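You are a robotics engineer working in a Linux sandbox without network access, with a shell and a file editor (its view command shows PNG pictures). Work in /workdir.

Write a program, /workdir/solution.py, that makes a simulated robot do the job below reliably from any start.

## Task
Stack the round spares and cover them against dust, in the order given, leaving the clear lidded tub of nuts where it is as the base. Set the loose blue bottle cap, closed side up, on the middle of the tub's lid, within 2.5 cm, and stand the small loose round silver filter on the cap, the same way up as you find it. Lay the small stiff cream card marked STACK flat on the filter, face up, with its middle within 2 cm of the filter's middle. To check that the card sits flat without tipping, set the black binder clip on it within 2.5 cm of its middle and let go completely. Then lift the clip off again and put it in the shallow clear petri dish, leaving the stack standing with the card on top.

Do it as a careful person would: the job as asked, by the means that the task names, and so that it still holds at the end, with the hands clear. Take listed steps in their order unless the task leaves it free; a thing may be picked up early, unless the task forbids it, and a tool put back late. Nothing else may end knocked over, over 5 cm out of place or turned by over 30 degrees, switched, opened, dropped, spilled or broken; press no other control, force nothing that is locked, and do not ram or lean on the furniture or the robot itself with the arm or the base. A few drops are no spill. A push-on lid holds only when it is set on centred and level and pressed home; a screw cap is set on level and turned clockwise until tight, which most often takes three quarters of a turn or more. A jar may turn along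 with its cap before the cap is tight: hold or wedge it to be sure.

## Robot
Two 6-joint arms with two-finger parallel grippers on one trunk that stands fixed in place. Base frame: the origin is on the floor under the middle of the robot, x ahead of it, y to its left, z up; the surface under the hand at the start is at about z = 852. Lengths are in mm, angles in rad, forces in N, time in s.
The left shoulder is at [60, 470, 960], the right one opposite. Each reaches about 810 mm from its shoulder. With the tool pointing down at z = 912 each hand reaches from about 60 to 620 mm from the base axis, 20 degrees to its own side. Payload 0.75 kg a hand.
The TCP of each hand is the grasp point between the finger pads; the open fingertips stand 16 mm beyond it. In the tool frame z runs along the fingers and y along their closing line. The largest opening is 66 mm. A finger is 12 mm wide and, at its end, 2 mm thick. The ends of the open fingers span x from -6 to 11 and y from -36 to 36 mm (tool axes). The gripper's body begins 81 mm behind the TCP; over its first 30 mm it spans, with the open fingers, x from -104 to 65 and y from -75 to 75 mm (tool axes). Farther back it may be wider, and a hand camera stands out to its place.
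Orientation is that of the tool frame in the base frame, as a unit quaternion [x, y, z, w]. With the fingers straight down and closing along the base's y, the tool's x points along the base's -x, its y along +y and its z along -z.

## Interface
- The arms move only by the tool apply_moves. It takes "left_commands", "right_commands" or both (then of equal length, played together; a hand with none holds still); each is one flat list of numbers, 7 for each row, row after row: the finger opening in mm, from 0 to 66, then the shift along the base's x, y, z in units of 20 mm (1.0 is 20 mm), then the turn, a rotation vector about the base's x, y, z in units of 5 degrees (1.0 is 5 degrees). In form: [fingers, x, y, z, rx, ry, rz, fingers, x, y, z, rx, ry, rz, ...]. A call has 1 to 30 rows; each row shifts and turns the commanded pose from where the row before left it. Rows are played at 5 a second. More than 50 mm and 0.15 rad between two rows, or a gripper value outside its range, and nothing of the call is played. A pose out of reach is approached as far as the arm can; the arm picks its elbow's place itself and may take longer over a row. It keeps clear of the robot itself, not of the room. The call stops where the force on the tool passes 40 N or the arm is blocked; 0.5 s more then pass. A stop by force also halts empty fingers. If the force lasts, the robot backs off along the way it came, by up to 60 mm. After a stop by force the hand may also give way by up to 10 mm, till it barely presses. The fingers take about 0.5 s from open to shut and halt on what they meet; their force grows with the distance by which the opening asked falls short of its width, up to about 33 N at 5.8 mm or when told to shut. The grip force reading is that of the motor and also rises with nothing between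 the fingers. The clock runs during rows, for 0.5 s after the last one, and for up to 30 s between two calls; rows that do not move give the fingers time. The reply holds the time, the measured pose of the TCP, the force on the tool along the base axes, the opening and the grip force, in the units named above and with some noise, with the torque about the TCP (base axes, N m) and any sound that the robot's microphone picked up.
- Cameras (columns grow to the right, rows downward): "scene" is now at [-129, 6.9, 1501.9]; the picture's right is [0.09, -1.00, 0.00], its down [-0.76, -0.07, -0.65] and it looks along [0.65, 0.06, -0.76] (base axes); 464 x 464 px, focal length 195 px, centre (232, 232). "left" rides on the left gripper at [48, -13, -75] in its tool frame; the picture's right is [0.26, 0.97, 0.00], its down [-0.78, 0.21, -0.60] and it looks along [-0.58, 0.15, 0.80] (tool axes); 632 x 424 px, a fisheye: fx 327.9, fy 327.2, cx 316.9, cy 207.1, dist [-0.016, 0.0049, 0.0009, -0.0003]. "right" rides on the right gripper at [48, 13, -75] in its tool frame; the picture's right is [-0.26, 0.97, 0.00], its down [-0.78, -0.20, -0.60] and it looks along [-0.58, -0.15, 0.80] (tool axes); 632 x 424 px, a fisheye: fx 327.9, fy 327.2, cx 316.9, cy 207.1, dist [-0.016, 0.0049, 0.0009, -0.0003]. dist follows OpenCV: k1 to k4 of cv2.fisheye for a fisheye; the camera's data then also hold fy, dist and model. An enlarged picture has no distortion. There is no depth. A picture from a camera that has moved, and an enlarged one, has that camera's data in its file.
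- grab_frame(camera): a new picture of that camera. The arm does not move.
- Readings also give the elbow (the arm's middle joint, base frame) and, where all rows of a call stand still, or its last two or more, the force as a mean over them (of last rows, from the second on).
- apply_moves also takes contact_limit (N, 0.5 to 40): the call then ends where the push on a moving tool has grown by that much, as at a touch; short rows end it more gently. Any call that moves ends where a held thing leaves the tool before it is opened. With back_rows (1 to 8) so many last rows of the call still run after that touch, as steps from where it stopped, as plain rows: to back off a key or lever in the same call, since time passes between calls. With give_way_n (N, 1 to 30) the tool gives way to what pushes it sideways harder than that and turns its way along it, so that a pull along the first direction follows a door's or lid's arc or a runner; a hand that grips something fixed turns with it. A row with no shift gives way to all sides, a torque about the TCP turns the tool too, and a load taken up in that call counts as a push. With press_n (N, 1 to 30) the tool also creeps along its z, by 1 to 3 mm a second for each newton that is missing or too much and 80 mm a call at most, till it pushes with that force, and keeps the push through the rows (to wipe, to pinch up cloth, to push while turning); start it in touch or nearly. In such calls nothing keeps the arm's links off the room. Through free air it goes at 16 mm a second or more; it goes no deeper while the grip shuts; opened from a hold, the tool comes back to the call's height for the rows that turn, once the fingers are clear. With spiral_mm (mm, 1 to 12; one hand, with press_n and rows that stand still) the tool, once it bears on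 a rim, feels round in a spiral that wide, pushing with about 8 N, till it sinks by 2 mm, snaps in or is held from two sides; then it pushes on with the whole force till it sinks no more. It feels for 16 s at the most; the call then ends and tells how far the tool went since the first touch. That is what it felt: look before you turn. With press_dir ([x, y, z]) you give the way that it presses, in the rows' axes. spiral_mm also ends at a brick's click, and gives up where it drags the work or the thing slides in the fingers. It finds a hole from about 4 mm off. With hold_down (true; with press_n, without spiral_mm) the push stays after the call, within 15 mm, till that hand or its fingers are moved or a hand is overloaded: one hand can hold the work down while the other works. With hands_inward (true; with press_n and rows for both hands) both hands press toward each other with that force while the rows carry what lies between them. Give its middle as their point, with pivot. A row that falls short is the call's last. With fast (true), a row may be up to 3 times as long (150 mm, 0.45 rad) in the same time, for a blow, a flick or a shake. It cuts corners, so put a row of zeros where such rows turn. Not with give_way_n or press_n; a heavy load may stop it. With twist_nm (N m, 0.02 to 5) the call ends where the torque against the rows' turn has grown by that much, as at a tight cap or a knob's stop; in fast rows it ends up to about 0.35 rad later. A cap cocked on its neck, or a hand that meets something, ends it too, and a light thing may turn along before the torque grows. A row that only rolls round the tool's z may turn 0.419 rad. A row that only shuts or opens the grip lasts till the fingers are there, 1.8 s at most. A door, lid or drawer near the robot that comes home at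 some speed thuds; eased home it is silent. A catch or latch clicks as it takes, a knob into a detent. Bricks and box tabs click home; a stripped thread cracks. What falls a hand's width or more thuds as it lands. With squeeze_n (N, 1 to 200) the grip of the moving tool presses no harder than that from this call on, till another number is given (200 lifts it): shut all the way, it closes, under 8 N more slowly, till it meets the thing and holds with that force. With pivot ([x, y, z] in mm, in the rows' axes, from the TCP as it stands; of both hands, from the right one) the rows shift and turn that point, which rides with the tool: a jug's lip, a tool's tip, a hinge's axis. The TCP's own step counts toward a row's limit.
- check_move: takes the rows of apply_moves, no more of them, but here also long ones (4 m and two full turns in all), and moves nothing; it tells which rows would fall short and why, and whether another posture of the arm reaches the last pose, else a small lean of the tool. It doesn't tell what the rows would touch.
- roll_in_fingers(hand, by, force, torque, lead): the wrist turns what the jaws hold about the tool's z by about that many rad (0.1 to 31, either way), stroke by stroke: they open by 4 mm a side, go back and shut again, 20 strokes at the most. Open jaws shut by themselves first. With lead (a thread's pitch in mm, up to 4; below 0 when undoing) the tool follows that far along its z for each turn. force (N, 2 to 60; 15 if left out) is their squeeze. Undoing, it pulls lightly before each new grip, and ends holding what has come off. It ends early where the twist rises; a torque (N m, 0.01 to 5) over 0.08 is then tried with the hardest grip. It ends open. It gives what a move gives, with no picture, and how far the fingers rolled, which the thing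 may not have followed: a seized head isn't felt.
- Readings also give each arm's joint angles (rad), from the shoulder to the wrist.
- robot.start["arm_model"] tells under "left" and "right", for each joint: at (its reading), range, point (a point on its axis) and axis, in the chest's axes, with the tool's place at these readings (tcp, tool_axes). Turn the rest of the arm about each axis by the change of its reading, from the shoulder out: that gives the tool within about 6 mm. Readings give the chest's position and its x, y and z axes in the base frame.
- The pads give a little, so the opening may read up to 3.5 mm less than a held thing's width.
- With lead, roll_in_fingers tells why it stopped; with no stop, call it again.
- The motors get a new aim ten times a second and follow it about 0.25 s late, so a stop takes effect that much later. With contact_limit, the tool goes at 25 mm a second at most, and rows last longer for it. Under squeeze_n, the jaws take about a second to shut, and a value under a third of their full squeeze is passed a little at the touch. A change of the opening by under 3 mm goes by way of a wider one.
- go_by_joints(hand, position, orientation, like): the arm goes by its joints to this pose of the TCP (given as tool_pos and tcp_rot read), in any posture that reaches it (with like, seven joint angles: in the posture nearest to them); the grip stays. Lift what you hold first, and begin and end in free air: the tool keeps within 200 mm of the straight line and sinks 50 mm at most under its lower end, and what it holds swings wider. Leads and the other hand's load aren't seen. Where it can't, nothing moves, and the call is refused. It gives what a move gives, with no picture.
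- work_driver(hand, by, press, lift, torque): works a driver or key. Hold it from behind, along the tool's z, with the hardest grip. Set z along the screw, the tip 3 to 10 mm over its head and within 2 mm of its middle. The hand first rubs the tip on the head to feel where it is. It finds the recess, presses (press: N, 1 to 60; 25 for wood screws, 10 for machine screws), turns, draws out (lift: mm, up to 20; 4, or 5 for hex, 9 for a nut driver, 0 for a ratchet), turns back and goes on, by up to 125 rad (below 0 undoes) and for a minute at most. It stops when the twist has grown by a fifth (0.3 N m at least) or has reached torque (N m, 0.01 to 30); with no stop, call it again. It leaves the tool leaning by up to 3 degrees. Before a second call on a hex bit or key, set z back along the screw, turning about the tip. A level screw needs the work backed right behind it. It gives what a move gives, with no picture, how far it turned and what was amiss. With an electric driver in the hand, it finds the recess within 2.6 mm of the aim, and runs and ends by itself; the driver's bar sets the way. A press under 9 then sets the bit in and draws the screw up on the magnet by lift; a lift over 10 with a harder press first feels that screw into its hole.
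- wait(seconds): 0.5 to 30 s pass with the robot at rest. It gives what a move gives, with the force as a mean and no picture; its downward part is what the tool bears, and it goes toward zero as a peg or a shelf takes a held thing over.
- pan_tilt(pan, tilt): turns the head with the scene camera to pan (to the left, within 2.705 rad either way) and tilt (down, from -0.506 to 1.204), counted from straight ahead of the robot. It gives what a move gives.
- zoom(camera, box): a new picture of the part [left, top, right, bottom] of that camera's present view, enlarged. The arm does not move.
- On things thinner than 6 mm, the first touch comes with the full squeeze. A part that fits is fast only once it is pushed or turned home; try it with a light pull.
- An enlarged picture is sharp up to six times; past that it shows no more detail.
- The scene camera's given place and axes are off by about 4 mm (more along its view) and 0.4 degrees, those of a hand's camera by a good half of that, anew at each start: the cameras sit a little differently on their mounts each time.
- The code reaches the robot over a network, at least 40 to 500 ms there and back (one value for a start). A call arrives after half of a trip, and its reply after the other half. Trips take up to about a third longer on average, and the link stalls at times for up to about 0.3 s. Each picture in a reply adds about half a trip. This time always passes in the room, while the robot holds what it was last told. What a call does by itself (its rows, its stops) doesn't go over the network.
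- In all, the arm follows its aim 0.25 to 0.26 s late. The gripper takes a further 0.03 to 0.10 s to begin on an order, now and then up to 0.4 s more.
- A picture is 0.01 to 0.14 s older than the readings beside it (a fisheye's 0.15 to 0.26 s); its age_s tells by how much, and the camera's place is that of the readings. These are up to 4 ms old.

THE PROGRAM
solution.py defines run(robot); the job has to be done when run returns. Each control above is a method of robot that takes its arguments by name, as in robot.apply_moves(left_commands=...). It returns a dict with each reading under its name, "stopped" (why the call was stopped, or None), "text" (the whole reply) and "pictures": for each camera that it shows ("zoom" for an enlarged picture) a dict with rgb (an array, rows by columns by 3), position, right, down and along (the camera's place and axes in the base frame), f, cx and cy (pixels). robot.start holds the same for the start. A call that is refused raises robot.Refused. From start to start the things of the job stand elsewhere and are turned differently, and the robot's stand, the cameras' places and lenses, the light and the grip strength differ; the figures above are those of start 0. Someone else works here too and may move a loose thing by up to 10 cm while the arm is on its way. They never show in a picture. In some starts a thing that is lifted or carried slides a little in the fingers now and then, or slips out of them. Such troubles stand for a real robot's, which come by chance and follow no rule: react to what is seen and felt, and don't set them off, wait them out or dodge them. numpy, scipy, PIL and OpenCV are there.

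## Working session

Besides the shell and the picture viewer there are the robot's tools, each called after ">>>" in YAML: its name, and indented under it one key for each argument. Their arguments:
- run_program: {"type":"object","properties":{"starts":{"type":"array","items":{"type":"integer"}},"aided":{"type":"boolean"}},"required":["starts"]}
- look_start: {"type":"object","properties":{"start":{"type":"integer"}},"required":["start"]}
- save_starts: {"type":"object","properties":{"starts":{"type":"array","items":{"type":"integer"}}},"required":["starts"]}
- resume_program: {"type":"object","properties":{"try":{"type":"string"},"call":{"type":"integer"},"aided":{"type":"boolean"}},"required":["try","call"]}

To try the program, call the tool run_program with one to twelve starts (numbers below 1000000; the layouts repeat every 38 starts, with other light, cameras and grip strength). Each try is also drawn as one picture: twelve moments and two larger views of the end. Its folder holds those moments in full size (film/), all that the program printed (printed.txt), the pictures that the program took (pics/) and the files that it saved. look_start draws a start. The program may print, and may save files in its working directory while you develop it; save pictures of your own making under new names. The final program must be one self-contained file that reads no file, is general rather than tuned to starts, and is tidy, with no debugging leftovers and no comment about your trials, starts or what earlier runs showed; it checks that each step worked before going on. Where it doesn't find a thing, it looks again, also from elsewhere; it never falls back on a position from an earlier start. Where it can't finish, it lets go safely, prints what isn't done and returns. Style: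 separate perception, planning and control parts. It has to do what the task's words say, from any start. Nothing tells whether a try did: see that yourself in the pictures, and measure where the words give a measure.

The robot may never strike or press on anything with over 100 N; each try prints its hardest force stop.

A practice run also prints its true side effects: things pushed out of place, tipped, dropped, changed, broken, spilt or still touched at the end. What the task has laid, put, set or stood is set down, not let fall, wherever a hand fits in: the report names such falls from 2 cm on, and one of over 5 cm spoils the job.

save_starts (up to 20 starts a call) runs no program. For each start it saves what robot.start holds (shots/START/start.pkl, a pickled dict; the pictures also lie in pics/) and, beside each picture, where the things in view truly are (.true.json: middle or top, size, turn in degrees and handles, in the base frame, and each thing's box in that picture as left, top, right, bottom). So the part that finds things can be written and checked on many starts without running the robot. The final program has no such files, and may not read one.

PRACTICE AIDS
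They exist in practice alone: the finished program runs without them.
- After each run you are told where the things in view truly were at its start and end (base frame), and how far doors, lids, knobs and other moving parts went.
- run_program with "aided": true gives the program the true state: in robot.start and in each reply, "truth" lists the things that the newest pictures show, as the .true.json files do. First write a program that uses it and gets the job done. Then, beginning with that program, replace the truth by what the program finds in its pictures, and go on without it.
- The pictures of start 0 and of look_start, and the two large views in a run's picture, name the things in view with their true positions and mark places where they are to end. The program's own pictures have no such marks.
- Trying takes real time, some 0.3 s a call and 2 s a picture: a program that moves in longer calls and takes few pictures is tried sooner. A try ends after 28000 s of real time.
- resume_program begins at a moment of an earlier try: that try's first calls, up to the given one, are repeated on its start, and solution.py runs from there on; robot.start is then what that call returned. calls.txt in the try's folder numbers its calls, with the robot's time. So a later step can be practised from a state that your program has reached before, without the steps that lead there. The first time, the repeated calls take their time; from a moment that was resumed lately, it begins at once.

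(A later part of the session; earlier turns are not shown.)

```bash
cd /workdir; cat src/90_job.py; cat src/50_planning.py
```

```text
# ======================================================================================
# The job
# ======================================================================================


class Step(NamedTuple):
    words: str
    shape: Shape
    support: Shape
    within: float  # how far from the support's middle the thing may end
    landmark: Shape  # what the hand's camera aims by
    builds_on: int = None  # the earlier step that still has to hold


STEPS = (Step("set the cap on the tub's lid", CAP, TUB, 21.5, TUB),
         Step("stand the filter on the cap", FILTER, CAP, 8.0, CAP, 0),
         Step("lay the card on the filter", CARD, FILTER, 18.0, CAP, 1),
         Step("set the clip on the card and let go", CLIP, CARD, 20.0, CARD, 2),
         Step("put the clip in the dish", CLIP, DISH, 25.0, DISH, 2),
         Step("leave the stack standing with the card on top", CARD, FILTER, 18.0, CAP, 1))
CARRIER = "left"
ROUNDS, MISHAPS = 45, 12
DRAG = 15.0  # how far strokes on the box may take it along


class Job:
    """Works through the steps in rounds, each of which begins with a look at how things stand."""

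    def __init__(self, robot):
        self.link = Link(robot)
        self.room = Room(self.link.calibration)
        self.mover = Mover(self.link, self.room)
        self.scout = Scout(self.link, self.room, self.mover)
        self.handler = Handler(self.room, self.mover, self.scout)
        self.done = 0

    def work(self):
        self.mover.unfold()
        self.scout.survey()
        for shape in (TUB, CAP, FILTER, DISH, CARD, BOX, CLIP):
            self.scout.locate(shape)
        mishaps = 0
        for _ in range(ROUNDS):
            try:
                self._round(STEPS[self.done])
            except Mishap as mishap:
                mishaps += 1
                self._take_note(mishap)
                note('MISHAP', mishap); probe('mishap', STEPS[self.done].shape)  # dev
            if self.done == len(STEPS):
                return
            if mishaps == MISHAPS:
                break
        raise Trouble("the attempts have run out")

    def give_up(self):
        """Put down what the hands hold, and take them out of the way."""
        for side in SIDES:
            for _ in range(3):
                try:
                    self._clear(side)
                    break
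                except Trouble as trouble:
                    self._take_note(trouble)

    def _take_note(self, trouble):
        print(f"Trouble: {trouble}")
        if isinstance(trouble, Slip):
            self.handler.lose(trouble.side)

    def _clear(self, side, keep=None):
        """Park a hand, after it has put back what it holds, unless that is to be kept."""
        load = self.mover.loads[side]
        if load and load.shape is not keep:
            self.handler.put_back(side)
        self.mover.park(side)

    def _round(self, step):
        for side in SIDES:
            self._clear(side, step.shape if side == CARRIER else None)
        if not self.mover.loads[CARRIER] and self._holds(step):
            note('DONE', step.shape.name, step.support.name); probe('done', step.shape)  # dev
            self.done += 1
        elif step.builds_on is not None and not self._holds(STEPS[step.builds_on]):
            self.done = step.builds_on
        else:
            self._bring(step)

    def _holds(self, step):
        if step.support is CARD:
            self.scout.locate(CARD)
        self.scout.locate(step.shape)
        return self.room.rests_on(step.shape, step.support, step.within)

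    def _spot_on(self, support):
        """Where a thing's weight is to rest on this support."""
        if support is CARD:
            return self.room.top_of(FILTER) + CARD.height * UP
        top = self.room.top_of(support)
        if support is TUB:  # a far tub is used a little on its near side
            inward = (self.mover.planners[CARRIER].model.shoulder - top) * [1.0, 1.0, 0.0]
            return top + unit(inward) * np.clip(norm(inward) - 675.0, 0.0, 15.0)
        return top

    def _bring(self, step):
        shape, planner = step.shape, self.mover.planners[CARRIER]
        if step.support in (TUB, DISH):
            self.scout.locate(step.support)
        spot = self._spot_on(step.support)
        if not self.mover.loads[CARRIER]:
            if shape is CARD and self.room.support_of(CARD) is BOX:
                self.scout.locate(BOX)
            plan = planner.transfer(shape, spot)
            note('plan', shape.name, cost_of(plan))  # dev
            if self._prepare(shape, spot, plan):
                return
            if plan is None:
                raise Trouble(f"no hand can bring the {shape.name} to the {step.support.name}")
            self.handler.take(CARRIER, shape, plan)
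        plan = planner.place(shape, self.mover.loads[CARRIER].grip, spot, self.mover.arms[CARRIER].joints)
        note('place', shape.name, cost_of(plan))  # dev
        if plan is None:
            self.handler.put_back(CARRIER)
            raise Mishap(f"the {shape.name} could not be set on the {step.support.name} as it was held")
        self.handler.set_down(CARRIER, plan.pose, step.landmark)

    def _prepare(self, shape, spot, plan):
        """Make the job easier where this plan, or the clip's after it, is awkward; tells if anything was moved."""
        planner = self.mover.planners[CARRIER]
        if shape is not CARD:
            return cost_of(plan) > DEAR and self._relay(shape, planner, spot, cost_of(plan))
        if cost_of(plan) > DEAR and self._slide_card(spot, cost_of(plan)):
            return True
        return plan is not None and self._free_clip(spot, {CARD: planner.place(CARD, plan.grip, spot).pose})

    def _free_clip(self, spot, changes):
        """Bring the clip to a better place now, if it would be hemmed in after these changes to the room."""
        self.scout.locate(CLIP)
        later = self.room.supposing(changes)
        taker = Planner(later, CARRIER)
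        cost = cost_of(taker.transfer(CLIP, spot))
        if self.room.support_of(CLIP) or cost < DEAR:
            return False
        cost = min(cost, *(cost_of(Planner(later, side).relay(CLIP, taker, spot)) for side in SIDES))
        note('clip later', cost)  # dev
        return cost > DEAR and self._relay(CLIP, taker, spot, cost - 1.5)

    def _relay(self, shape, taker, spot, cost):
        """Bring a thing to a bare spot, if the way over it costs less than `cost`; tells if it was moved."""
        plans = {side: planner.relay(shape, taker, spot) for side, planner in self.mover.planners.items()}
        side = min(SIDES, key=lambda side: cost_of(plans[side]))
        note('relay', side, cost_of(plans[side]), plans[side] and plans[side].pose.at)  # dev
        if cost_of(plans[side]) >= cost:
            return False
        self.handler.take(side, shape, self.mover.planners[side].pick(shape, plans[side].grip))
        self.handler.set_down(side, plans[side].pose)
        return True

    def _slide_card(self, spot, cost):
        """The same for the card: one stroke towards a place where it juts out from the box and can be pinched."""
        card, box = self.room.places[CARD], self.room.places[BOX]
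        if self.room.support_of(CARD) is not BOX:
            return False
        goals = [(cost_of(Planner(self.room.supposing({CARD: goal}), CARRIER).transfer(CARD, spot))
                  + 1.0 + norm(goal.at - card.at) / 100.0, goal) for goal in jutting_poses(card, box)]
        note('slide', [(round(c, 1), (g.at - card.at).round()) for c, g in goals])  # dev
        for _, goal in sorted((pair for pair in goals if pair[0] < cost), key=lambda pair: pair[0]):
            start, end = card_stroke(card, box, goal)
            plans = {side: planner.stroke(start, end) for side, planner in self.mover.planners.items()}
            side = min(SIDES, key=lambda side: cost_of(plans[side]))
            if plans[side] is None:
                continue
            if not self._free_clip(spot, {CARD: level_pose(spot), BOX: box.shifted(DRAG * unit(end - start))}):
                self.handler.stroke(side, plans[side].pose, end - start)
                self.mover.park(side)
                self.scout.find(CARD)
                self.scout.find(BOX)
                probe('slid', CARD); note(true(self, BOX))  # dev
            return True
        return False


def run(robot):
    job = Job(robot)
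    spy(job)  # dev
    try:
        job.work()
        print("The stack stands with the card on top, and the clip is in the dish.")
    except Exception as trouble:  # whatever it is, the hands must not be left holding anything
        print(f"Stopped: {trouble}")
        import traceback; note('TROUBLE', traceback.format_exc())  # dev
        job.give_up()
        for step in STEPS[job.done:]:
            print(f"Not done: {step.words}")
    finally:  # dev
        finish(job)  # dev
# ======================================================================================
# Planning
# ======================================================================================

STAND_OFF = 55.0  # how far behind its grip the hand stops for a look
RISE = 14.0  # the last part of the way down, which the wrist does alone
AMPLE = 30.0  # clearance beyond which more is worth nothing
DEAR = 6.0  # the cost of a plan beyond which the thing is first brought to a better place
TILTS = np.radians([5.0, 15.0, 25.0, 35.0, 42.0, 47.0, 51.0, 54.0, 57.0])
LEANS = (0.0, 0.04, 0.08)  # by which a thing may be set down askew, for the sake of the arm's reach
HEADINGS = np.radians(np.arange(-180.0, 180.0, 7.5))
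LIFTS = np.array([[0.0, -lift, lift * fold, 0.0, 0.0, 0.0]
                  for lift in (0.1, 0.2, 0.3, 0.45, 0.6, 0.8) for fold in (0.0, 0.6, 1.0)])
LIGHT_JOINTS = [0, 3, 4, 5]  # those with little friction
BUT_ELBOW = [0, 1, 3, 4, 5]
BALANCE = {CLIP: np.array([-4.0, 0.0, 0.0])}  # the point of the underside that the weight rests on


class Room:
    """What is known to be where."""

    def __init__(self, calibration, places=()):
        self.calibration = calibration
        self.places = dict(places)

    def supposing(self, changes):
        return Room(self.calibration, {**self.places, **changes})

    @property
    def bench(self):
        return self.calibration.bench

    def top_of(self, shape):
        """The middle of the surface on which another thing can rest."""
        return self.places[shape].at + (shape.wall or shape.height) * UP

    def support_of(self, shape, at=None):
        """The highest thing under this one, as it stands or if it were `at` a place; None for the bench."""
        at = self.places[shape].at if at is None else at
        rises = {other: at - self.top_of(other) for other in self.places if other is not shape}
        under = [other for other, rise in rises.items() if rise[2] > -4.5 and norm(rise[:2]) < other.radius]
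        return min(under, key=lambda other: rises[other][2], default=None)

    def rests_on(self, shape, support, within):
        return (self.support_of(shape) is support
                and norm((self.places[shape].at - self.top_of(support)) * [1.0, 1.0, within / 4.5]) < within)

    def landing(self, shape, at):
        """The spot on which a thing comes to rest if it is let go at this place."""
        support = self.support_of(shape, at)
        return np.r_[at[:2], self.top_of(support)[2] if support else self.bench]

    def free_spots(self, shape):
        """Bare spots of the bench with room for this thing and the fingers."""
        spots = self.calibration.bare_spots()
        others = [other.distance(pose.inward(spots)) for other, pose in self.places.items() if other is not shape]
        return spots[np.min(others, axis=0) > shape.radius + 25.0]

    def distance(self, points, without=None):
        """How far each point is from the bench and the things."""
        things = [shape.distance(pose.inward(points)) for shape, pose in self.places.items() if shape is not without]
        return np.min([points[:, 2] - self.bench, *things], axis=0)

    def clearances(self, model, joints, opening, without=None):
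        """The room that is left round the fingers, whose tips may touch down, and round the rest of the arm."""
        elbow, wrist, hand = model.chain(joints)
        fingers = self.distance(np.vstack(finger_parts(hand.shifted(4.0 * UP), opening)), without)
        palm = self.distance(hand.outward(np.vstack(PALM)))
        forearm = self.distance(np.linspace(wrist, elbow, 8)) - ARM_RADIUS
        return fingers.min(), min(palm.min(), forearm.min())


class Grip(NamedTuple):
    """A way to hold a thing."""
    hand: Pose  # in the thing's frame
    opening: float  # of the fingers before they shut
    cost: float = 0.0
    yielding: Pose = Pose(np.zeros(3))  # how the thing moves as the fingers shut


class Plan(NamedTuple):
    cost: float
    grip: Grip
    pose: Pose  # of the thing


class Load(NamedTuple):
    """A thing in the fingers."""
    shape: Shape
    grip: Grip
    origin: Pose  # its pose when the fingers had shut


def pinching(point, axes):
    """The hand's pose with its fingertips on this point."""
    return Pose(np.array(point, float) - axes @ PINCH, axes)


def turning(centre, turn):
    return Pose(centre) @ Pose(np.zeros(3), turn_by(turn)) @ Pose(-centre)


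def tilt_cost(tilt):
    return min(12.0 * (tilt - np.radians(42.0)) ** 2, 1.2)


def round_grips(height, opening):
    return [Grip(pinching((0.0, 0.0, height), hand_axes(0.0, tilt)), opening, tilt_cost(tilt)) for tilt in TILTS]


def clip_grips():
    """Across the body near its spine, with the tips right down; a clip that lies askew is turned square."""
    grips = []
    for (heading, x), tilt, swerve in product(((0.0, -0.5), (np.pi, -8.5)), TILTS, (0.0, -0.17, 0.17, -0.35, 0.35)):
        axes = hand_axes(heading, tilt)
        point = np.array([x, 0.0, 0.5 + (axes @ (PINCH - TIP))[2]])
        cost = tilt_cost(tilt) + 7.0 * abs(swerve)
        grips.append(Grip(pinching(point, axes), 40.0, cost, turning(point, swerve * UP)))
    return grips


def card_grips():
    """Flat on an edge that juts out; the lower finger lifts that edge as the fingers shut."""
    grips = []
    for inward, lift, aside, swerve in product(spokes(4), (20.0, 28.0, 36.0, 44.0), (0.0, -16.0, 16.0),
                                               np.radians(np.arange(-45.0, 46.0, 7.5))):
        half, sideways = np.abs(inward[:2]) @ CARD.half, np.cross(UP, inward)
        axes = hand_axes(bearing(inward) + swerve, np.pi / 2, np.pi / 2)
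        cost = swerve ** 2 + lift / 40.0 + abs(aside) / 20.0
        grips.append(Grip(pinching((11.0 - half) * inward + aside * sideways, axes), OPEN, cost,
                          turning(half * inward, sideways * lift / half / 2)))
    return grips


GRIPS = {CAP: round_grips(15.0, OPEN), FILTER: round_grips(10.5, 58.0), CARD: card_grips(), CLIP: clip_grips()}


def raised(hand, rise):
    """The hand with its fingertips so much higher: turned about the wrist, unless it points steeply down."""
    along = hand.axes[:, 2]
    tilt = np.arccos(-along[2])
    if tilt < 0.55:
        return hand.shifted(rise * UP)
    turn = turn_by(unit(np.cross(along, UP)) * (np.arccos(-along[2] - rise / WRIST_TO_TCP) - tilt))
    return Pose(hand.at + WRIST_TO_TCP * (turn @ along - along), turn @ hand.axes)


def backed_off(hand, distance):
    return hand.shifted(-distance * hand.axes[:, 2])


def pick_poses(shape, pose, grip):
    """The hand at its first look, just before it is there, and there."""
    hand = pose @ grip.yielding @ grip.hand
    if shape is CARD:
        lower_tip = hand.outward([PINCH + [0.0, side * grip.opening / 2, 0.0] for side in (-1.0, 1.0)])[:, 2].min()
        ready = hand.shifted(min(0.0, pose.at[2] - 16.0 - lower_tip) * UP)
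        return ready.shifted(-35.0 * unit(hand.axes[:, 2] * [1.0, 1.0, 0.0])), ready, hand
    ready = raised(hand, RISE)
    return backed_off(ready, STAND_OFF), ready, hand


def place_poses(shape, pose, grip):
    """The hand above the place, at it, and drawn back from it."""
    hand = pose @ grip.hand
    return raised(hand, 30.0), hand, backed_off(hand, 45.0) if shape is CARD else raised(hand, 45.0)


def release_opening(shape, pose, grip):
    return 24.0 if shape is CARD and pose.lean < 0.05 else grip.opening


def balance_point(shape):
    return BALANCE.get(shape, np.zeros(3))


def resting(shape, spot, yaw):
    """The pose of a thing that stands with its weight on this spot."""
    return level_pose(spot, yaw) @ Pose(-balance_point(shape))


def leaning(shape, pose, grip, lean):
    """The thing tipped on its edge, such that the fingers that hold it point less steeply down."""
    axis = unit(np.cross((pose @ grip.hand).axes[:, 2], UP))
    return pose.nudged(lean * np.r_[0.7 * shape.radius * UP, axis])


def extent(shape, pose, direction, start=np.zeros(3)):
    """How far it is in this direction from `start` (in an oblong thing's frame) to the thing's edge."""
    direction = (direction @ pose.axes)[:2]
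    return np.min((shape.half - np.sign(direction) * start[:2]) / np.maximum(np.abs(direction), 1e-6))


def jutting_poses(card, box, overhang=26.0):
    """The card slid straight to each side of the box, till its nearest edge juts out."""
    for direction in spokes(4) @ box.axes.T:
        reach = extent(CARD, card, direction)
        yield card.shifted((extent(BOX, box, direction, box.inward(card.at)) + min(overhang, 0.55 * reach) - reach)
                           * direction)


def card_stroke(card, box, goal):
    """Start and end of a fingertip's stroke that takes the card towards `goal`.

    It starts on the box and pushes the card's rear edge; where there is no room for that, it draws on the card."""
    direction, middle = unit(goal.at - card.at), box.inward(card.at)
    reach, room = extent(CARD, card, direction), extent(BOX, box, -direction, middle) - 12.0
    if room < reach + 7.0:
        start = card.at - min(room, reach - 8.0) * direction
        return start, start + min(90.0, room + reach - 12.0) * direction
    behind = min(room, reach + 13.0)
    start = card.at - behind * direction
    return start, start + (behind - reach - 2.0 + min(norm(goal.at - card.at), 50.0)) * direction


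def joint_margin(motors):
    return np.min(np.ptp(JOINT_RANGE, axis=1) / 2 - np.abs(motors - JOINT_RANGE.mean(1)))


def straight_path(model, joints, target):
    """Joint vectors along the straight line to a pose, or None where the arm cannot follow it."""
    start = model.forward(joints)
    change = start.change_to(target)
    steps = int(np.ceil(max(norm(change[:3]) / 15.0, norm(change[3:]) / 0.06, 1e-9)))
    path = [joints]
    for step in range(1, steps + 1):
        joints = model.nearest_posture(start.nudged(change * step / steps), joints)
        if joints is None or np.abs(joints - path[-1]).max() > 0.5:
            return None
        path.append(joints)
    return path[1:]


def miss_of(pose, target, point):
    """The shift of a point of the hand, and the turn, that are lacking."""
    return np.r_[target.outward(point) - pose.outward(point), pose.change_to(target)[3:]]


def light_posture(model, joints, target, point, free=LIGHT_JOINTS, height_weight=3.0):
    """The posture that comes nearest to `target` if only the `free` joints move."""
    joints, weight = joints.copy(), np.array([1.0, 1.0, height_weight, 25.0, 25.0, 25.0])
    for _ in range(3):
        pose, slope = model.forward(joints), model.jacobian(joints)
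        slope[:3] += np.cross(slope[3:].T, pose.axes @ point).T
        slope = np.vstack([weight[:, None] * slope[:, free], 3.0 * np.eye(len(free))])
        miss = np.r_[weight * miss_of(pose, target, point), np.zeros(len(free))]
        joints[free] += np.linalg.lstsq(slope, miss, rcond=None)[0]
    return joints


def sweep_path(model, joints, shift, steps=10):
    """Joint vectors that slide the fingertips sideways by the light joints alone, which hold their height well."""
    start, path = model.forward(joints), [joints]
    for step in range(1, steps + 1):
        path.append(light_posture(model, path[-1], start.shifted(shift * step / steps), TIP, height_weight=30.0))
    return path[1:]


def cheapest(plans):
    return min((plan for plan in plans if np.isfinite(plan.cost)), key=lambda plan: plan.cost, default=None)


def cost_of(plan):
    return plan.cost if plan else np.inf


class Planner:
    """Chooses grips and routes for one arm."""

    def __init__(self, room, side):
        self.room, self.side = room, side

    @property
    def model(self):
        return self.room.calibration.kinematics(self.side)

    def posture(self, hand):
        """The joints for this pose, short of their stops, a stretched elbow and a straight wrist; else None."""
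        for joints in self.model.postures(hand, -0.1):
            motors = joints - self.room.calibration.offsets(self.side)
            if motors[2] > 0.38 and motors[4] > 0.15 and joint_margin(motors) > 0.07:
                return joints
        return None

    def pick(self, shape, grip):
        """The best way to take a thing with this grip, or None."""
        pose = self.room.places[shape]
        poses = [pose] if shape.symmetry else [level_pose(pose.at, heading) for heading in HEADINGS]
        return cheapest(Plan(self._pick_cost(shape, pose, grip), grip, pose) for pose in poses)

    def place(self, shape, grip, spot, start=None):
        """The best way to set a thing down with its weight on this spot (from the posture `start`), or None."""
        def cost(pose):
            own = self._place_cost(shape, pose, grip) + 10.0 * pose.lean
            if start is None or own == np.inf:
                return own
            return own + 0.1 * np.abs(self.posture(pose @ grip.hand) - start).sum()

        poses = [leaning(shape, resting(shape, spot, heading), grip, lean)
                 for heading, lean in product(HEADINGS, (0.0,) if shape is CARD else LEANS)]
        return cheapest(Plan(cost(pose), grip, pose) for pose in poses)

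    def transfer(self, shape, spot):
        """The best way to take a thing such that it can be set down on this spot, or None."""
        return cheapest(pick._replace(cost=pick.cost + cost_of(self.place(shape, pick.grip, spot)))
                        for pick in self._picks(shape)[:20])

    def relay(self, shape, taker, goal):
        """How to bring a thing to a bare spot from which `taker` can carry it to `goal`, or None."""
        picks, plans = self._picks(shape)[:4], []
        square = [grip for grip in GRIPS[shape] if np.allclose(grip.yielding.axes, np.eye(3))]
        onward = [plan for plan in (taker.place(shape, grip, goal) for grip in square) if plan]
        spots = self.room.free_spots(shape)
        spots = spots[np.argsort(norm(spots - self.room.places[shape].at))] if picks and onward else []
        for spot, swerve, flip in product(spots, (-0.5, 0.0, 0.5), (0.0, np.pi)):
            pose = level_pose(spot, bearing(spot - taker.model.shoulder) + swerve + flip)
            plan = cheapest(Plan(pick.cost + self._place_cost(shape, pose, pick.grip), pick.grip, pose)
                            for pick in picks)
            if plan:
                cost = min(taker._pick_cost(shape, pose, other.grip) + other.cost for other in onward)
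                if cost < cheapest(onward).cost + 3.5:
                    plans.append(plan._replace(cost=plan.cost + cost))
            if len(plans) == 12:
                break
        return cheapest(plans)

    def stroke(self, start, end):
        """The best pose of the shut fingers to touch down at `start` and slide sideways to `end`, or None."""
        def cost(hand):
            joints = self.posture(hand)
            if joints is None:
                return np.inf
            last = self.model.forward(sweep_path(self.model, joints, end - start, 2)[-1])
            if norm(last.outward(TIP) - end) > 5.0:
                return np.inf
            corners = [raised(pose, rise) for rise in (30.0, 0.0) for pose in (hand, last)]
            return self._cost(corners, 0.0, CARD) + 3.0 * norm(hand.change_to(last)[3:])

        plans = []
        for side, swerve, tilt in product((-0.5, 0.5), np.linspace(-0.5, 0.5, 9), TILTS[3:7]):
            axes = hand_axes(bearing(end - start) + side * np.pi + swerve, tilt)
            hand = Pose(start - axes @ TIP, axes)
            plans.append(Plan(cost(hand) + tilt_cost(tilt) + 6.0 * swerve ** 2, None, hand))
        return cheapest(plans)

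    def route(self, start, goal, opening, load=None):
        """Joint vectors that lead to `goal` over everything, as low as is safe; None if there is no such way."""
        def clearance(joints):
            rooms = self.room.clearances(self.model, joints, opening)
            if load:
                pose = self.model.forward(joints) @ load.grip.hand.inverse()
                rooms += (self.room.distance(pose.outward(load.shape.edges[:, :3])).min(),)
            return min(rooms)

        def leg(first, last):
            return list(np.linspace(first, last, int(np.abs(last - first).max() / 0.04) + 2)[1:])

        def is_clear(path):
            for joints in path:
                at = self.model.forward(joints).at
                needed = min(AMPLE, *(min(share * room, room - 3.0) + widening * norm(at - end) for end, room in ends))
                if joints[1] < JOINT_RANGE[1, 0] + 0.1 or clearance(joints) < needed:
                    return False
            return True

        ends = [(self.model.forward(joints).at, min(clearance(joints), AMPLE + 3.0)) for joints in (start, goal)]
        for share, widening in ((1.0, 0.15), (0.8, 0.08), (0.6, 0.04), (0.35, 0.0)):
            ups, downs = ([lift for lift in LIFTS if is_clear(leg(end, end + lift))] for end in (start, goal))
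            for up, down in sorted(product(ups, downs), key=lambda pair: norm(pair[0]) + norm(pair[1])):
                if is_clear(leg(start + up, goal + down)):
                    return leg(start, start + up) + leg(start + up, goal + down) + leg(goal + down, goal)
        return None

    def _picks(self, shape):
        return sorted(filter(None, (self.pick(shape, grip) for grip in GRIPS[shape])), key=cost_of)

    def _pick_cost(self, shape, pose, grip):
        return grip.cost + self._cost(pick_poses(shape, pose, grip), grip.opening, shape)

    def _place_cost(self, shape, pose, grip):
        return self._cost(place_poses(shape, pose, grip), release_opening(shape, pose, grip), shape)

    def _cost(self, hands, opening, shape):
        """How awkward and how tight it is to go through these poses; it rises steeply towards the limits."""
        postures = []
        for hand in hands:
            postures.append(self.posture(hand))
            if postures[-1] is None or np.abs(postures[-1] - postures[0]).max() > 1.2:
                return np.inf
        fingers, arm = np.min([self.room.clearances(self.model, joints, opening, shape) for joints in postures], axis=0)
        if fingers < 1.0 or arm < 5.0:
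            return np.inf
        return (max(map(self._awkwardness, postures)) + 3.0 / fingers
                + 4.0 * (1.0 - min(arm, AMPLE) / AMPLE) ** 2 + 0.4 * max(0.0, 10.0 - arm))

    def _awkwardness(self, joints):
        hand, motors = self.model.forward(joints), joints - self.room.calibration.offsets(self.side)
        aside = np.cross(unit((hand.at - self.model.shoulder) * [1.0, 1.0, 0.0]), hand.axes[:, 2])[2]
        shortfalls = np.array([0.95 - motors[2], 0.8 - motors[2], 0.6 - motors[4], 0.25 - motors[4],
                               np.abs(motors[[3, 5]]).max() - 2.2, 0.15 - joint_margin(motors)])
        return 2.0 * aside ** 2 + np.maximum(shortfalls, 0.0) @ [2.0, 10.0, 3.0, 20.0, 1.0, 20.0]
```

View /workdir/runs/030_start78/film.png

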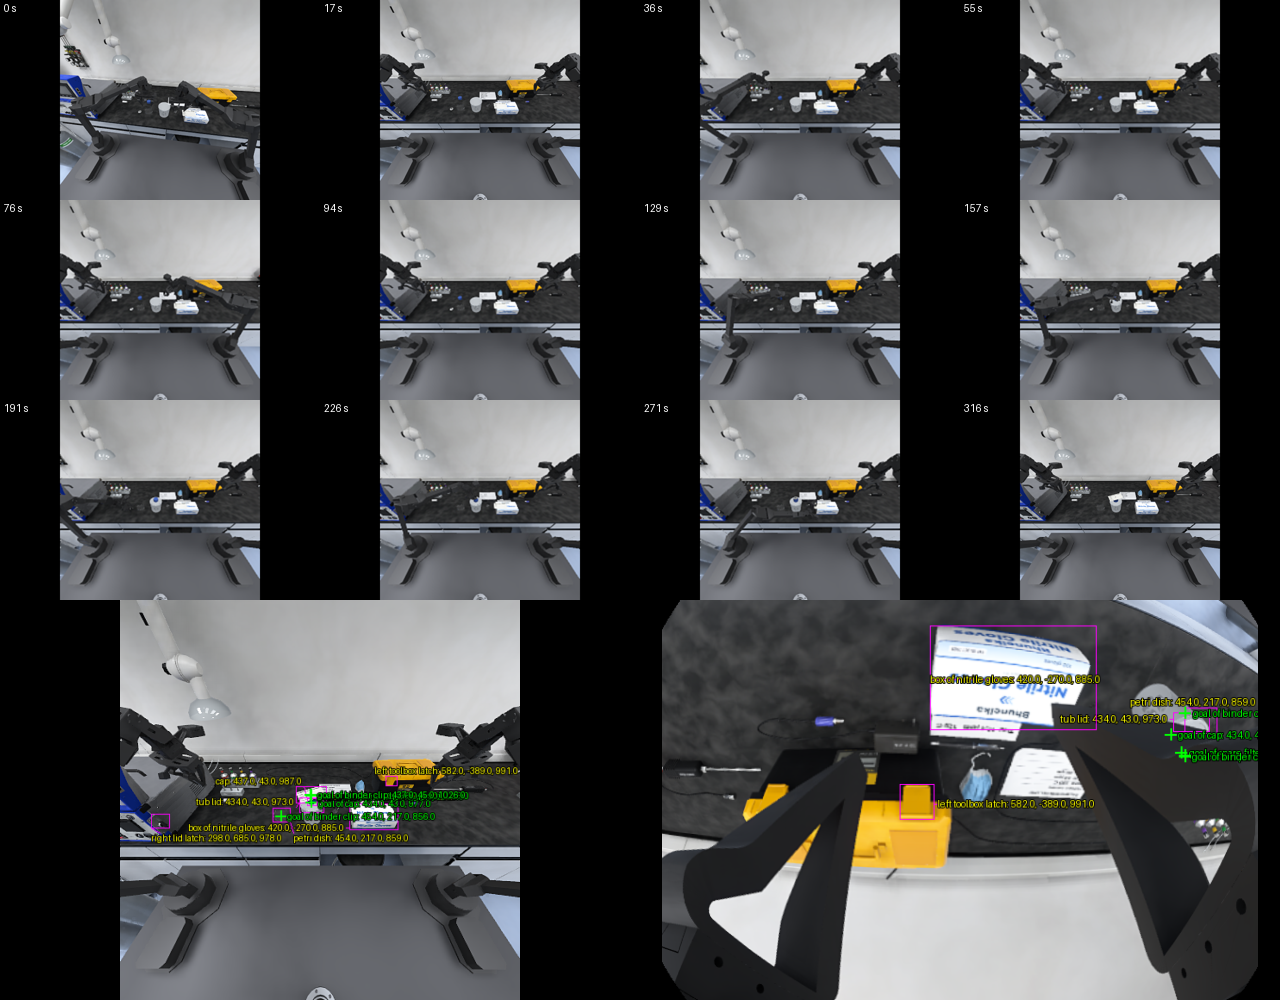

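```bash
cd /workdir/dev; cat t37.py; cat t38.py; cat ../src/80_handler.py
```

```text
from util import *
SHAPES={s.name:s for s in (TUB,CAP,FILTER,CARD,BOX,CLIP,DISH)}
def room_from(run):
    d=load('/workdir/runs/%s/views.pkl'%run)
    cal=Calibration(d['mounts']); cal.errors=d['errors']
    r=Room(cal,{SHAPES.get(k) or TOOLBOX(k,p):p for k,p in d['places'].items() if k in SHAPES})
    return r,d
if __name__=='__main__':
    r,d=room_from('022_start48')
    for k,p in d['places'].items(): print(k,p.at,np.degrees(p.yaw))
    for side in SIDES:
        P=Planner(r,side)
        for g in GRIPS[CLIP]:
            pose=r.places[CLIP]; hs=pick_poses(CLIP,pose,g); js=[P.posture(h) for h in hs]
            a=hs[2].axes[:,2]
            if any(j is None for j in js): s='unreach'
            else: s=str(np.array([r.clearances(P.model,j,g.opening,CLIP) for j in js]).round().tolist())+' %.1f'%P._pick_cost(CLIP,pose,g)
            if s!='unreach': print(side,round(np.degrees(bearing(a))),round(np.degrees(np.arccos(-a[2]))),s)
from t14 import *
import sol
def stacked(n):
    r=room_of(n); L=Planner(r,'left'); tub=r.places[TUB].at; spot=tub+122*UP; d=(L.model.shoulder-tub)*[1,1,0]
    spot=spot+unit(d)*np.clip(norm(d)-675,0,15)
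    r.places[CAP]=level_pose(spot); r.places[FILTER]=level_pose(spot+26*UP); r.places[CARD]=level_pose(spot+48*UP,np.radians(-60))
    return r,spot+48.4*UP
def samples(N=4):
    rng=np.random.default_rng(1)
    for n in sorted(int(d) for d in os.listdir('/workdir/shots')):
        try: r,spot=stacked(n)
        except KeyError: continue
        c=r.places[CLIP]
        k=0
        while k<N:
            a=rng.uniform(0,6.28); p=level_pose(c.at+rng.uniform(40,100)*np.array([np.cos(a),np.sin(a),0]),c.yaw+rng.uniform(-.5,.5))
            gap=min(s.distance(q.inward(p.at[None]+5*UP))[0] for s,q in r.places.items() if s is not CLIP)
            if gap<35: continue
            k+=1; yield n,r.supposing({CLIP:p}),spot,gap
if __name__=='__main__':
    bad=tot=0
    for n,r,spot,gap in samples():
        picks={s:cost_of(cheapest(Planner(r,s)._picks(CLIP))) for s in SIDES}
        tot+=1
        if min(picks.values())>8:
            bad+=1; p=r.places[CLIP]; print(n,p.at.round(),round(np.degrees(p.yaw)),round(gap),{k:round(float(v),1) for k,v in picks.items()},{s.name:round(float(s.distance(q.inward(p.at[None]+5*UP))[0])) for s,q in r.places.items() if s in (TUB,BOX,DISH)},flush=True)
    print(bad,tot)
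# ======================================================================================
# Handling the things
# ======================================================================================

SQUEEZE = 20.0
WIDTH = {CAP: (42.0, 52.0), FILTER: (32.0, 42.0), CARD: (-5.0, 5.0), CLIP: (22.5, 28.0)}  # as read, when held well
HOVER = {CAP: 9.0, FILTER: 9.0, CARD: 12.0, CLIP: 9.0}  # the height of the last look before it is set down
PRECISION = {CAP: 2.5, FILTER: 1.5, CARD: 1.2, CLIP: 1.2}


class Handler:
    """Takes things, sets them down and slides the card, watching how each goes."""

    def __init__(self, room, mover, scout):
        self.room, self.mover, self.scout = room, mover, scout

    def take(self, side, shape, plan):
        arm, grip = self.mover.arms[side], plan.grip
        pose = self._reach_for(side, shape, plan) @ grip.yielding
        hand = pose.inverse() @ arm.pose
        arm.fingers(0.0, 6 if shape is CARD else 1, squeeze_n=SQUEEZE)
        note('width', arm.width)  # dev
        if not self._holds(side, shape):
            self.scout.doubt(shape)
            raise Mishap(f"the fingers did not close on the {shape.name}")
        centred = hand @ Pose(np.array([0.0, hand.inward(grip.hand.at)[1], 0.0]))
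        self.mover.loads[side] = Load(shape, Grip(centred, grip.opening), pose)
        del self.room.places[shape], self.mover.exits[side]
        arm.ease(raised(arm.pose, 8.0), PINCH)
        arm.straight(backed_off(arm.pose, 20.0).shifted(20.0 * UP), 10.0)
        probe('lifted', shape)  # dev
        self._check_load(side)

    def set_down(self, side, pose, landmark=None):
        """Set the load down in this pose, as seen beside a landmark that is close to it."""
        arm, (shape, grip, _) = self.mover.arms[side], self.mover.loads[side]
        offset, balance = np.zeros(3), balance_point(shape)
        self.mover.travel(side, place_poses(shape, pose, grip)[0])
        if landmark:
            mark = self.room.places[landmark]
            offset = self.scout.confirm(side, landmark, mark).at - mark.at
        grip = self._check_load(side, offset)
        miss = arm.settle(raised(pose.shifted(offset) @ grip.hand, HOVER[shape]), grip.hand.inward(balance),
                          PRECISION[shape])
        note('settle', miss)  # dev
        if landmark:
            offset = (self.scout.remeasure(side, landmark, mark.shifted(offset)) or mark.shifted(offset)).at - mark.at
        grip = self._check_load(side, offset)
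        target = raised(pose.shifted(offset) @ grip.hand, -0.7)
        arm.ease(target, grip.hand.inward(balance))
        note('eased', arm.pose.outward(grip.hand.inward(balance)) - target.outward(grip.hand.inward(balance)))  # dev
        probe('down', shape)  # dev
        reached, opening = arm.pose @ grip.hand.inverse(), release_opening(shape, pose, grip)
        self.mover.loads[side], self.mover.exits[side] = None, (opening, place_poses(shape, reached, grip)[2])
        self.scout.record(shape, resting(shape, self.room.landing(shape, pose.outward(balance)), reached.yaw))
        arm.fingers(opening)

    def put_back(self, side):
        self.set_down(side, self.mover.loads[side].origin)

    def lose(self, side):
        """Take note that the load is gone, and where to look for it."""
        load, self.mover.loads[side] = self.mover.loads[side], None
        if load:
            self.scout.last_seen[load.shape] = np.r_[self.mover.arms[side].pose.at[:2], self.room.bench]

    def stroke(self, side, hand, shift):
        """Touch down with the shut fingers in this pose, and slide them along with a light pressure."""
        arm = self.mover.arms[side]
        arm.fingers(0.0, squeeze_n=SQUEEZE)
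        self.mover.travel(side, raised(hand, 30.0))
        arm.settle(raised(hand, 11.0), TIP, 2.5)
        self.mover.exits[side] = 0.0, raised(hand, 30.0)
        if not arm.touch_down(TIP, hand.outward(TIP)[2] - 8.0):
            raise Mishap("the fingers did not meet the top of the box")
        note('pressed', side, arm.pose.outward(TIP) - hand.outward(TIP), shift)  # dev
        arm.follow(sweep_path(arm.model, arm.joints, shift - 1.7 * UP), 2.5)
        note('dragged', arm.pose.outward(TIP) - hand.outward(TIP))  # dev
        self.mover.exits[side] = 0.0, raised(arm.pose, 30.0)

    def _reach_for(self, side, shape, plan):
        """Bring the open fingers round a thing; gives its pose as last seen."""
        arm, grip = self.mover.arms[side], plan.grip
        camera = "scene" if shape is CARD else side
        if arm.opening != grip.opening:
            arm.fingers(grip.opening)
        self.mover.travel(side, pick_poses(shape, plan.pose, grip)[0])
        pose = self.scout.confirm(camera, shape, plan.pose)
        outside, ready, _ = pick_poses(shape, pose, grip)
        self.mover.exits[side] = grip.opening, outside
        arm.straight(ready, 14.0)
        miss = arm.settle(ready, PINCH)
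        note('settle', miss)  # dev
        if camera == side:
            pose = self.scout.confirm(camera, shape, pose)
        hand = pick_poses(shape, pose, grip)[2]
        arm.ease(hand, PINCH)
        note('eased', arm.pose.outward(PINCH) - hand.outward(PINCH))  # dev
        if shape is CLIP:  # it is so low that the tips have to touch down beside it
            arm.settle(hand, PINCH, 1.5, tries=2)
            arm.ease(raised(arm.pose, -2.0), PINCH)
            note('dipped', arm.pose.outward(PINCH) - hand.outward(PINCH))  # dev
        return pose

    def _holds(self, side, shape):
        return WIDTH[shape][0] < self.mover.arms[side].width < WIDTH[shape][1]

    def _check_load(self, side, offset=0.0):
        """Make sure that the load is still in the fingers; gives the grip as it is now."""
        load = self.mover.loads[side]
        hand = self.scout.grip_seen(side, offset)
        if self.mover.arms[side].width < WIDTH[load.shape][0] - 8.0 or (load.shape is CARD and hand is None):
            raise Slip(side)
        hand = hand or load.grip.hand
        if load.shape is CLIP:  # the tips cannot have got below the surface that it was taken from
            hand = hand.shifted(max(0.0, -0.5 - hand.outward(TIP)[2]) * UP)
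        self.mover.loads[side] = load._replace(grip=load.grip._replace(hand=hand))
        return self.mover.loads[side].grip
```

```bash
cd /workdir; cat src/60_control.py; grep -v "scene\|TRUE" runs/030_start65/log.txt | cut -c1-150 | sed -n 1,200p | grep -n "place\|plan\|settle\|eased\|STOP\|stop\|MISHAP\|DONE" | head -70
```

```text
# ======================================================================================
# Control
# ======================================================================================


def friction_band(model, joints):
    """Middle and half width of the range by which each joint's aim can lead it while it rests."""
    elbow, wrist, tool = model.chain(joints)
    outward = unit(np.r_[(wrist - model.shoulder)[:2], 0.0])
    levers = (np.array([elbow, wrist, tool.at]) - model.shoulder) @ outward / 1000.0
    load = levers @ [11.0, 13.0, 4.6]
    middle = [0.0, -0.0023 * load, -0.006, 0.0, 0.0, 0.0]
    half = [0.002, 0.010 + 0.0008 * abs(load), 0.008, 0.003, 0.004, 0.003]
    return np.array(middle), np.array(half)


class Link:
    """The robot, its latest readings and its cameras."""

    def __init__(self, robot):
        self.robot = robot
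        self.readings = robot.start
        self.calibration = Calibration({
            side: self._tool(side).inverse() @ self._pose(robot.start["pictures"][side]) for side in SIDES})
        self._wide = {name: self._view(name, picture) for name, picture in robot.start["pictures"].items()}

    def call(self, control, **arguments):
        try:
            reply = getattr(self.robot, control)(**arguments)
        except self.robot.Refused as refusal:
            raise Trouble(f"{control} was refused: {refusal}") from refusal
        if "left_tool_pos" in reply:
            self.readings = reply
        return reply

    def motors(self, side, tool=None):
        coarse = np.delete(self.readings[f"{side}_joint angles"], 2)
        return NOMINAL[side].sharpened(coarse, tool or self._tool(side))

    def joints(self, side):
        return self.motors(side) + self.calibration.offsets(side)

    def width(self, side):
        return self.readings[f"{side}_grip_width"]

    def picture(self, camera):
        """A full picture, placed by the readings alone."""
        picture = self.call("grab_frame", camera=camera)["pictures"][camera]
        self._wide[camera] = self._view(camera, picture)
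        return self._wide[camera]

    def enlarged(self, camera, middle, half):
        """An enlarged square of the camera's view, placed by the readings alone."""
        size = self._wide[camera].size
        half = min(max(half, size[0] / 12), size.min() / 2)
        middle = np.clip(middle, half, size - half)
        box = [float(edge) for edge in np.r_[middle - half, middle + half]]
        return self._view(camera, self.call("zoom", camera=camera, box=box)["pictures"]["zoom"])

    def outlook(self, camera):
        """What the camera covers now, without taking a picture."""
        motors = None if camera == "scene" else self.motors(camera)
        return self.calibration.corrected(replace(self._wide[camera], motors=motors))

    def close_up(self, camera, points):
        """A calibrated, enlarged picture that holds these points."""
        pixels = self.outlook(camera).project(points)
        low, high = pixels.min(0), pixels.max(0)
        view = self.calibration.corrected(self.enlarged(camera, (low + high) / 2, (high - low).max() / 2))
        if camera != "scene":
            return view
        arms = [arm_parts(self.calibration.kinematics(side), self.joints(side), self.width(side)) for side in SIDES]
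        return view.behind(sum(arms, []), 0.006)

    def _tool(self, side):
        return Pose(np.array(self.readings[f"{side}_tool_pos"]),
                    Rotation.from_quat(self.readings[f"{side}_tcp_rot"]).as_matrix())

    @staticmethod
    def _pose(picture):
        axes = np.array([picture["right"], picture["down"], picture["along"]]).T
        return Pose(np.array(picture["position"]), Rotation.from_matrix(axes).as_matrix())

    def _view(self, camera, picture):
        view = View(camera, picture["rgb"], self._pose(picture),
                    np.array([picture["f"], picture.get("fy", picture["f"])]),
                    np.array([picture["cx"], picture["cy"]]) - 0.5,
                    picture["dist"] if picture.get("model") == "fisheye" else None)
        if camera == "scene":
            return view
        tool = view.pose @ self.calibration.mounts[camera].inverse()
        return replace(view, motors=self.motors(camera, tool), opening=self.width(camera))


class Arm:
    """One arm.  Poses and joints are the calibrated ones; friction is made up for joint by joint."""

    def __init__(self, link, side):
        self.link, self.side = link, side
        self.opening = OPEN
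        self._forget_aim()

    @property
    def model(self):
        return self.link.calibration.kinematics(self.side)

    @property
    def joints(self):
        return self.link.joints(self.side)

    @property
    def pose(self):
        return self.model.forward(self.joints)

    @property
    def width(self):
        return self.link.width(self.side)

    def follow(self, path, pace=30.0, **options):
        """Go through these joint vectors, by about `pace` mm a row, easing in and out."""
        knots = np.array([self.joints, *path])
        poses = [self.model.forward(joints) for joints in knots]
        changes = np.array([a.change_to(b) for a, b in zip(poses, poses[1:])])
        lengths = np.maximum(norm(changes[:, :3]), 330.0 * np.abs(np.diff(knots, axis=0)).max(1))
        lengths = np.r_[0.0, np.cumsum(np.maximum(lengths, 330.0 * norm(changes[:, 3:])) + 1e-6)]
        rows = int(np.ceil(1.3 * lengths[-1] / pace))
        time = np.arange(1, rows + 1) / rows
        along = lengths[-1] * (time - 0.3 * np.sin(2 * np.pi * time) / (2 * np.pi))
        self._drive(np.array([np.interp(along, lengths, column) for column in knots.T]).T, **options)

    def straight(self, target, pace=20.0, **options):
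        path = straight_path(self.model, self.joints, target)
        if path is None:
            raise Mishap(f"the {self.side} hand cannot go straight to {target.at.round()}")
        self.follow(path, pace, **options)

    def swing(self, joints):
        """Go to a posture through free air, also where the wrist has to flip."""
        aim = joints - self.link.calibration.offsets(self.side)
        pose = NOMINAL[self.side].forward(aim)
        reply = self.link.call("go_by_joints", hand=self.side, position=pose.at.tolist(),
                               orientation=Rotation.from_matrix(pose.axes).as_quat().tolist(),
                               like=np.insert(aim, 2, 0.0).tolist())
        self._check(reply)
        middle, half = friction_band(self.model, joints)
        self._aim = aim
        self._lead = np.clip((joints - self.joints - middle) / half, -1.0, 1.0)

    def settle(self, target, point=(0.0, 0.0, 0.0), tolerance=1.5, lean=0.035, tries=7):
        """Bring a point of the hand to where `target` has it, with as few of the stiff joints as will do."""
        def is_there(joints, share=1.0):
            miss = miss_of(self.model.forward(joints), target, point)
            return norm(miss[:3]) < share * tolerance and norm(miss[3:]) < share * lean

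        for _ in range(tries):
            if is_there(self.joints):
                break
            goals = (light_posture(self.model, self.joints, target, point, free) for free in (LIGHT_JOINTS, BUT_ELBOW))
            exact = self.model.nearest_posture(target, self.joints)
            goal = next((goal for goal in goals if is_there(goal, 0.9)), exact)
            if goal is None:
                raise Mishap(f"{target.at.round()} is out of the {self.side} hand's reach")
            self.follow([goal], pace=8.0)
        return norm(miss_of(self.pose, target, point)[:3])

    def ease(self, target, point):
        """The last few millimetres, in one slow move: by the light joints alone where they can do it."""
        goal = light_posture(self.model, self.joints, target, point)
        miss = miss_of(self.model.forward(goal), target, point)
        if abs(miss[2]) > 0.6 or norm(miss[3:]) > 0.06:
            self.straight(target, 3.0)
        else:
            self.follow([goal], pace=4.0)

    def touch_down(self, point, lowest):
        """Lower a point of the hand in small steps; tells if something held it up above the height `lowest`."""
        start, heights = self.pose, [self.pose.outward(point)[2]]
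        while heights[-1] > lowest:
            self.ease(raised(start, heights[-1] - heights[0] - 2.0), point)
            heights.append(self.pose.outward(point)[2])
            if len(heights) > 2 and heights[-3] - heights[-1] < 1.3:
                return True
        return False

    def fingers(self, opening, rows=1, **options):
        """Open or shut the fingers evenly over so many rows."""
        openings = np.linspace(self.opening, opening, rows + 1)[1:]
        self._play([self._aim] * (rows + 2), [*openings, opening, opening], **options)

    def _drive(self, path, **options):
        """Play one row for each joint vector, with each moving joint's aim ahead by its friction."""
        start = self.joints
        middle, half = friction_band(self.model, start)
        bias = self._aim - start - middle - self._lead * half
        moving = np.abs(np.r_[[start], path] - start).max(0) > 0.0008
        aims, lead, last = [], self._lead, start
        for joints in path:
            lead = np.where(np.abs(joints - last) > 1e-5, np.sign(joints - last), lead) * moving
            middle, half = friction_band(self.model, joints)
            aims.append(joints + bias + middle + lead * half)
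            last = joints
        aims += [aims[-1]] * 2
        self._play(aims, [self.opening] * len(aims), **options)
        self._lead = np.clip((self._aim - bias - self.joints - middle) / half, -1.0, 1.0)

    def _play(self, aims, openings, **options):
        rows, pose = [], NOMINAL[self.side].forward(self._aim)
        for aim, opening in zip(aims, openings):
            change = pose.change_to(NOMINAL[self.side].forward(aim))
            parts = int(np.ceil(max(norm(change[:3]) / 48.0, norm(change[3:]) / 0.145, 1e-9)))
            rows += [np.r_[opening, change[:3] / 20.0 / parts, np.degrees(change[3:]) / 5.0 / parts]] * parts
            pose = pose.nudged(change)
        self._aim, self.opening = aims[-1], openings[-1]
        for batch in np.array_split(np.array(rows), int(np.ceil(len(rows) / 30))):
            self._check(self.link.call("apply_moves", **{f"{self.side}_commands": batch.ravel().tolist()},
                                       **options))

    def _check(self, reply):
        if reply["stopped"]:
            self._forget_aim()
            if "left the tool" in reply["stopped"]:
                raise Slip(self.side)
            raise Mishap(f"the {self.side} arm was stopped: {reply['stopped']}")

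    def _forget_aim(self):
        self._aim, self._lead = self.link.motors(self.side), np.zeros(6)


PARKED = {"left": ((280, 380, 1220), (-22, 15, 0)), "right": ((280, -380, 1220), (22, 15, 0))}


def hand_pose(at, degrees):
    """The hand at this place, with this heading, tilt and roll."""
    return Pose(np.array(at, float), hand_axes(*np.radians(degrees)))


class Mover:
    """Both arms, what they hold, and their ways through the room."""

    def __init__(self, link, room):
        self.arms = {side: Arm(link, side) for side in SIDES}
        self.planners = {side: Planner(room, side) for side in SIDES}
        self.loads = dict.fromkeys(SIDES)
        self.exits = {}  # for a hand that is close by a thing: the opening and the pose that it has to take first

    def unfold(self):
        """Park the arms before anything is known: each leans back from what is in front of it, and then turns."""
        for side, arm in self.arms.items():
            parked = self.planners[side].posture(hand_pose(*PARKED[side]))
            back = arm.joints - [0.0, 0.25, 0.0, 0.0, 0.0, 0.0]
            arm.follow([back], 20.0)
            arm.follow([np.r_[parked[0], back[1:]]], 40.0)
            arm.swing(parked)

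    def fly(self, side, hand):
        """The shortest way to a pose, from high up to high up."""
        arm = self.arms[side]
        arm.follow([arm.model.nearest_posture(hand, arm.joints)], 40.0)

    def travel(self, side, hand):
        """A way to a pose that keeps clear of the things."""
        arm, planner, load = self.arms[side], self.planners[side], self.loads[side]
        if side in self.exits:
            opening, outside = self.exits.pop(side)
            if arm.width < opening - 4.0:
                arm.fingers(opening)
            arm.straight(outside, 7.0)
        goal = planner.posture(hand)
        if goal is None:
            raise Mishap(f"{hand.at.round()} is out of the {side} hand's reach")
        if np.abs(goal - arm.joints).max() < 0.06:
            return
        for stops in ([arm.joints, goal], [arm.joints, planner.posture(hand_pose(*PARKED[side])), goal]):
            legs = [planner.route(start, end, arm.width, load) for start, end in zip(stops, stops[1:])]
            if all(legs):
                return arm.follow(sum(legs, []), 32.0 if load else 44.0)
        raise Trouble(f"there is no clear way for the {side} arm")

    def park(self, side):
        self.travel(side, hand_pose(*PARKED[side]))
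9:[57 t75 v10] plan cap 1.55
11:[61 t107 v11] settle 0.98
13:[63 t112 v12] eased [ 0.19 -1.57  1.79]
16:[68 t119 v14] place cap 1.11
20:[72 t129 v16] settle 1.96
23:[75 t133 v18] eased [-0.03 -0.24  2.74]
24:[80 t145 v20] DONE cap tub
25:[82 t145 v22] plan filter 2.45
27:[87 t159 v23] settle 0.95
29:[89 t164 v24] eased [ 0.53 -2.08  1.54]
32:[94 t171 v26] place filter 1.79
35:[100 t185 v28] settle 0.80
38:[103 t189 v30] eased [ 0.66 -1.86  0.95]
39:[108 t201 v32] DONE filter cap
40:[111 t201 v35] plan card 2.50
43:[118 t225 v37] settle 0.29
44:[119 t226 v37] eased [ 0.23 -0.12 -0.99]
47:[124 t234 v39] place card 0.73
50:[131 t247 v41] settle 0.92
53:[134 t250 v43] eased [-1.47 -0.79 -1.38]
54:[140 t266 v45] DONE card filter
55:[143 t266 v48] plan clip 7.52
58:[151 t284 v49] settle 0.39
60:[153 t287 v50] eased [-0.28 -0.9   1.02]
65:[164 t305 v53] settle 1.20
67:[166 t308 v54] eased [-0.39 -0.19  4.34]
68:[173 t318 v58] plan clip 3.76
70:[178 t331 v59] settle 1.49
72:[180 t336 v60] eased [ 2.39 -1.95  5.13]
77:[188 t347 v62] place clip 3.47
81:[193 t358 v64] MISHAP the left arm was stopped: stopped in row 3 (left hand): the force on the tool passed its limit at 40 N (the readings are from af
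82:[196 t365 v66] place clip 3.45
88:[202 t378 v68] MISHAP the left arm was stopped: stopped in row 3 (left hand): the force on the tool passed its limit at 40 N (the readings are from af
89:[205 t385 v70] place clip 3.50
93:[210 t397 v72] settle 0.96
96:[213 t402 v74] eased [-0.22 -0.41  6.51]
97:[219 t413 v77] DONE clip card
98:[223 t416 v80] plan clip 3.09
101:[229 t432 v81] settle 1.02
103:[231 t436 v82] eased [ 1.34 -0.55 -0.02]
107:[239 t447 v84] place clip 1.67
110:[245 t463 v86] settle 0.72
113:[248 t467 v88] eased [-0.86 -1.77  2.07]
114:[253 t483 v90] DONE clip dish
115:[255 t485 v91] DONE card filter
```

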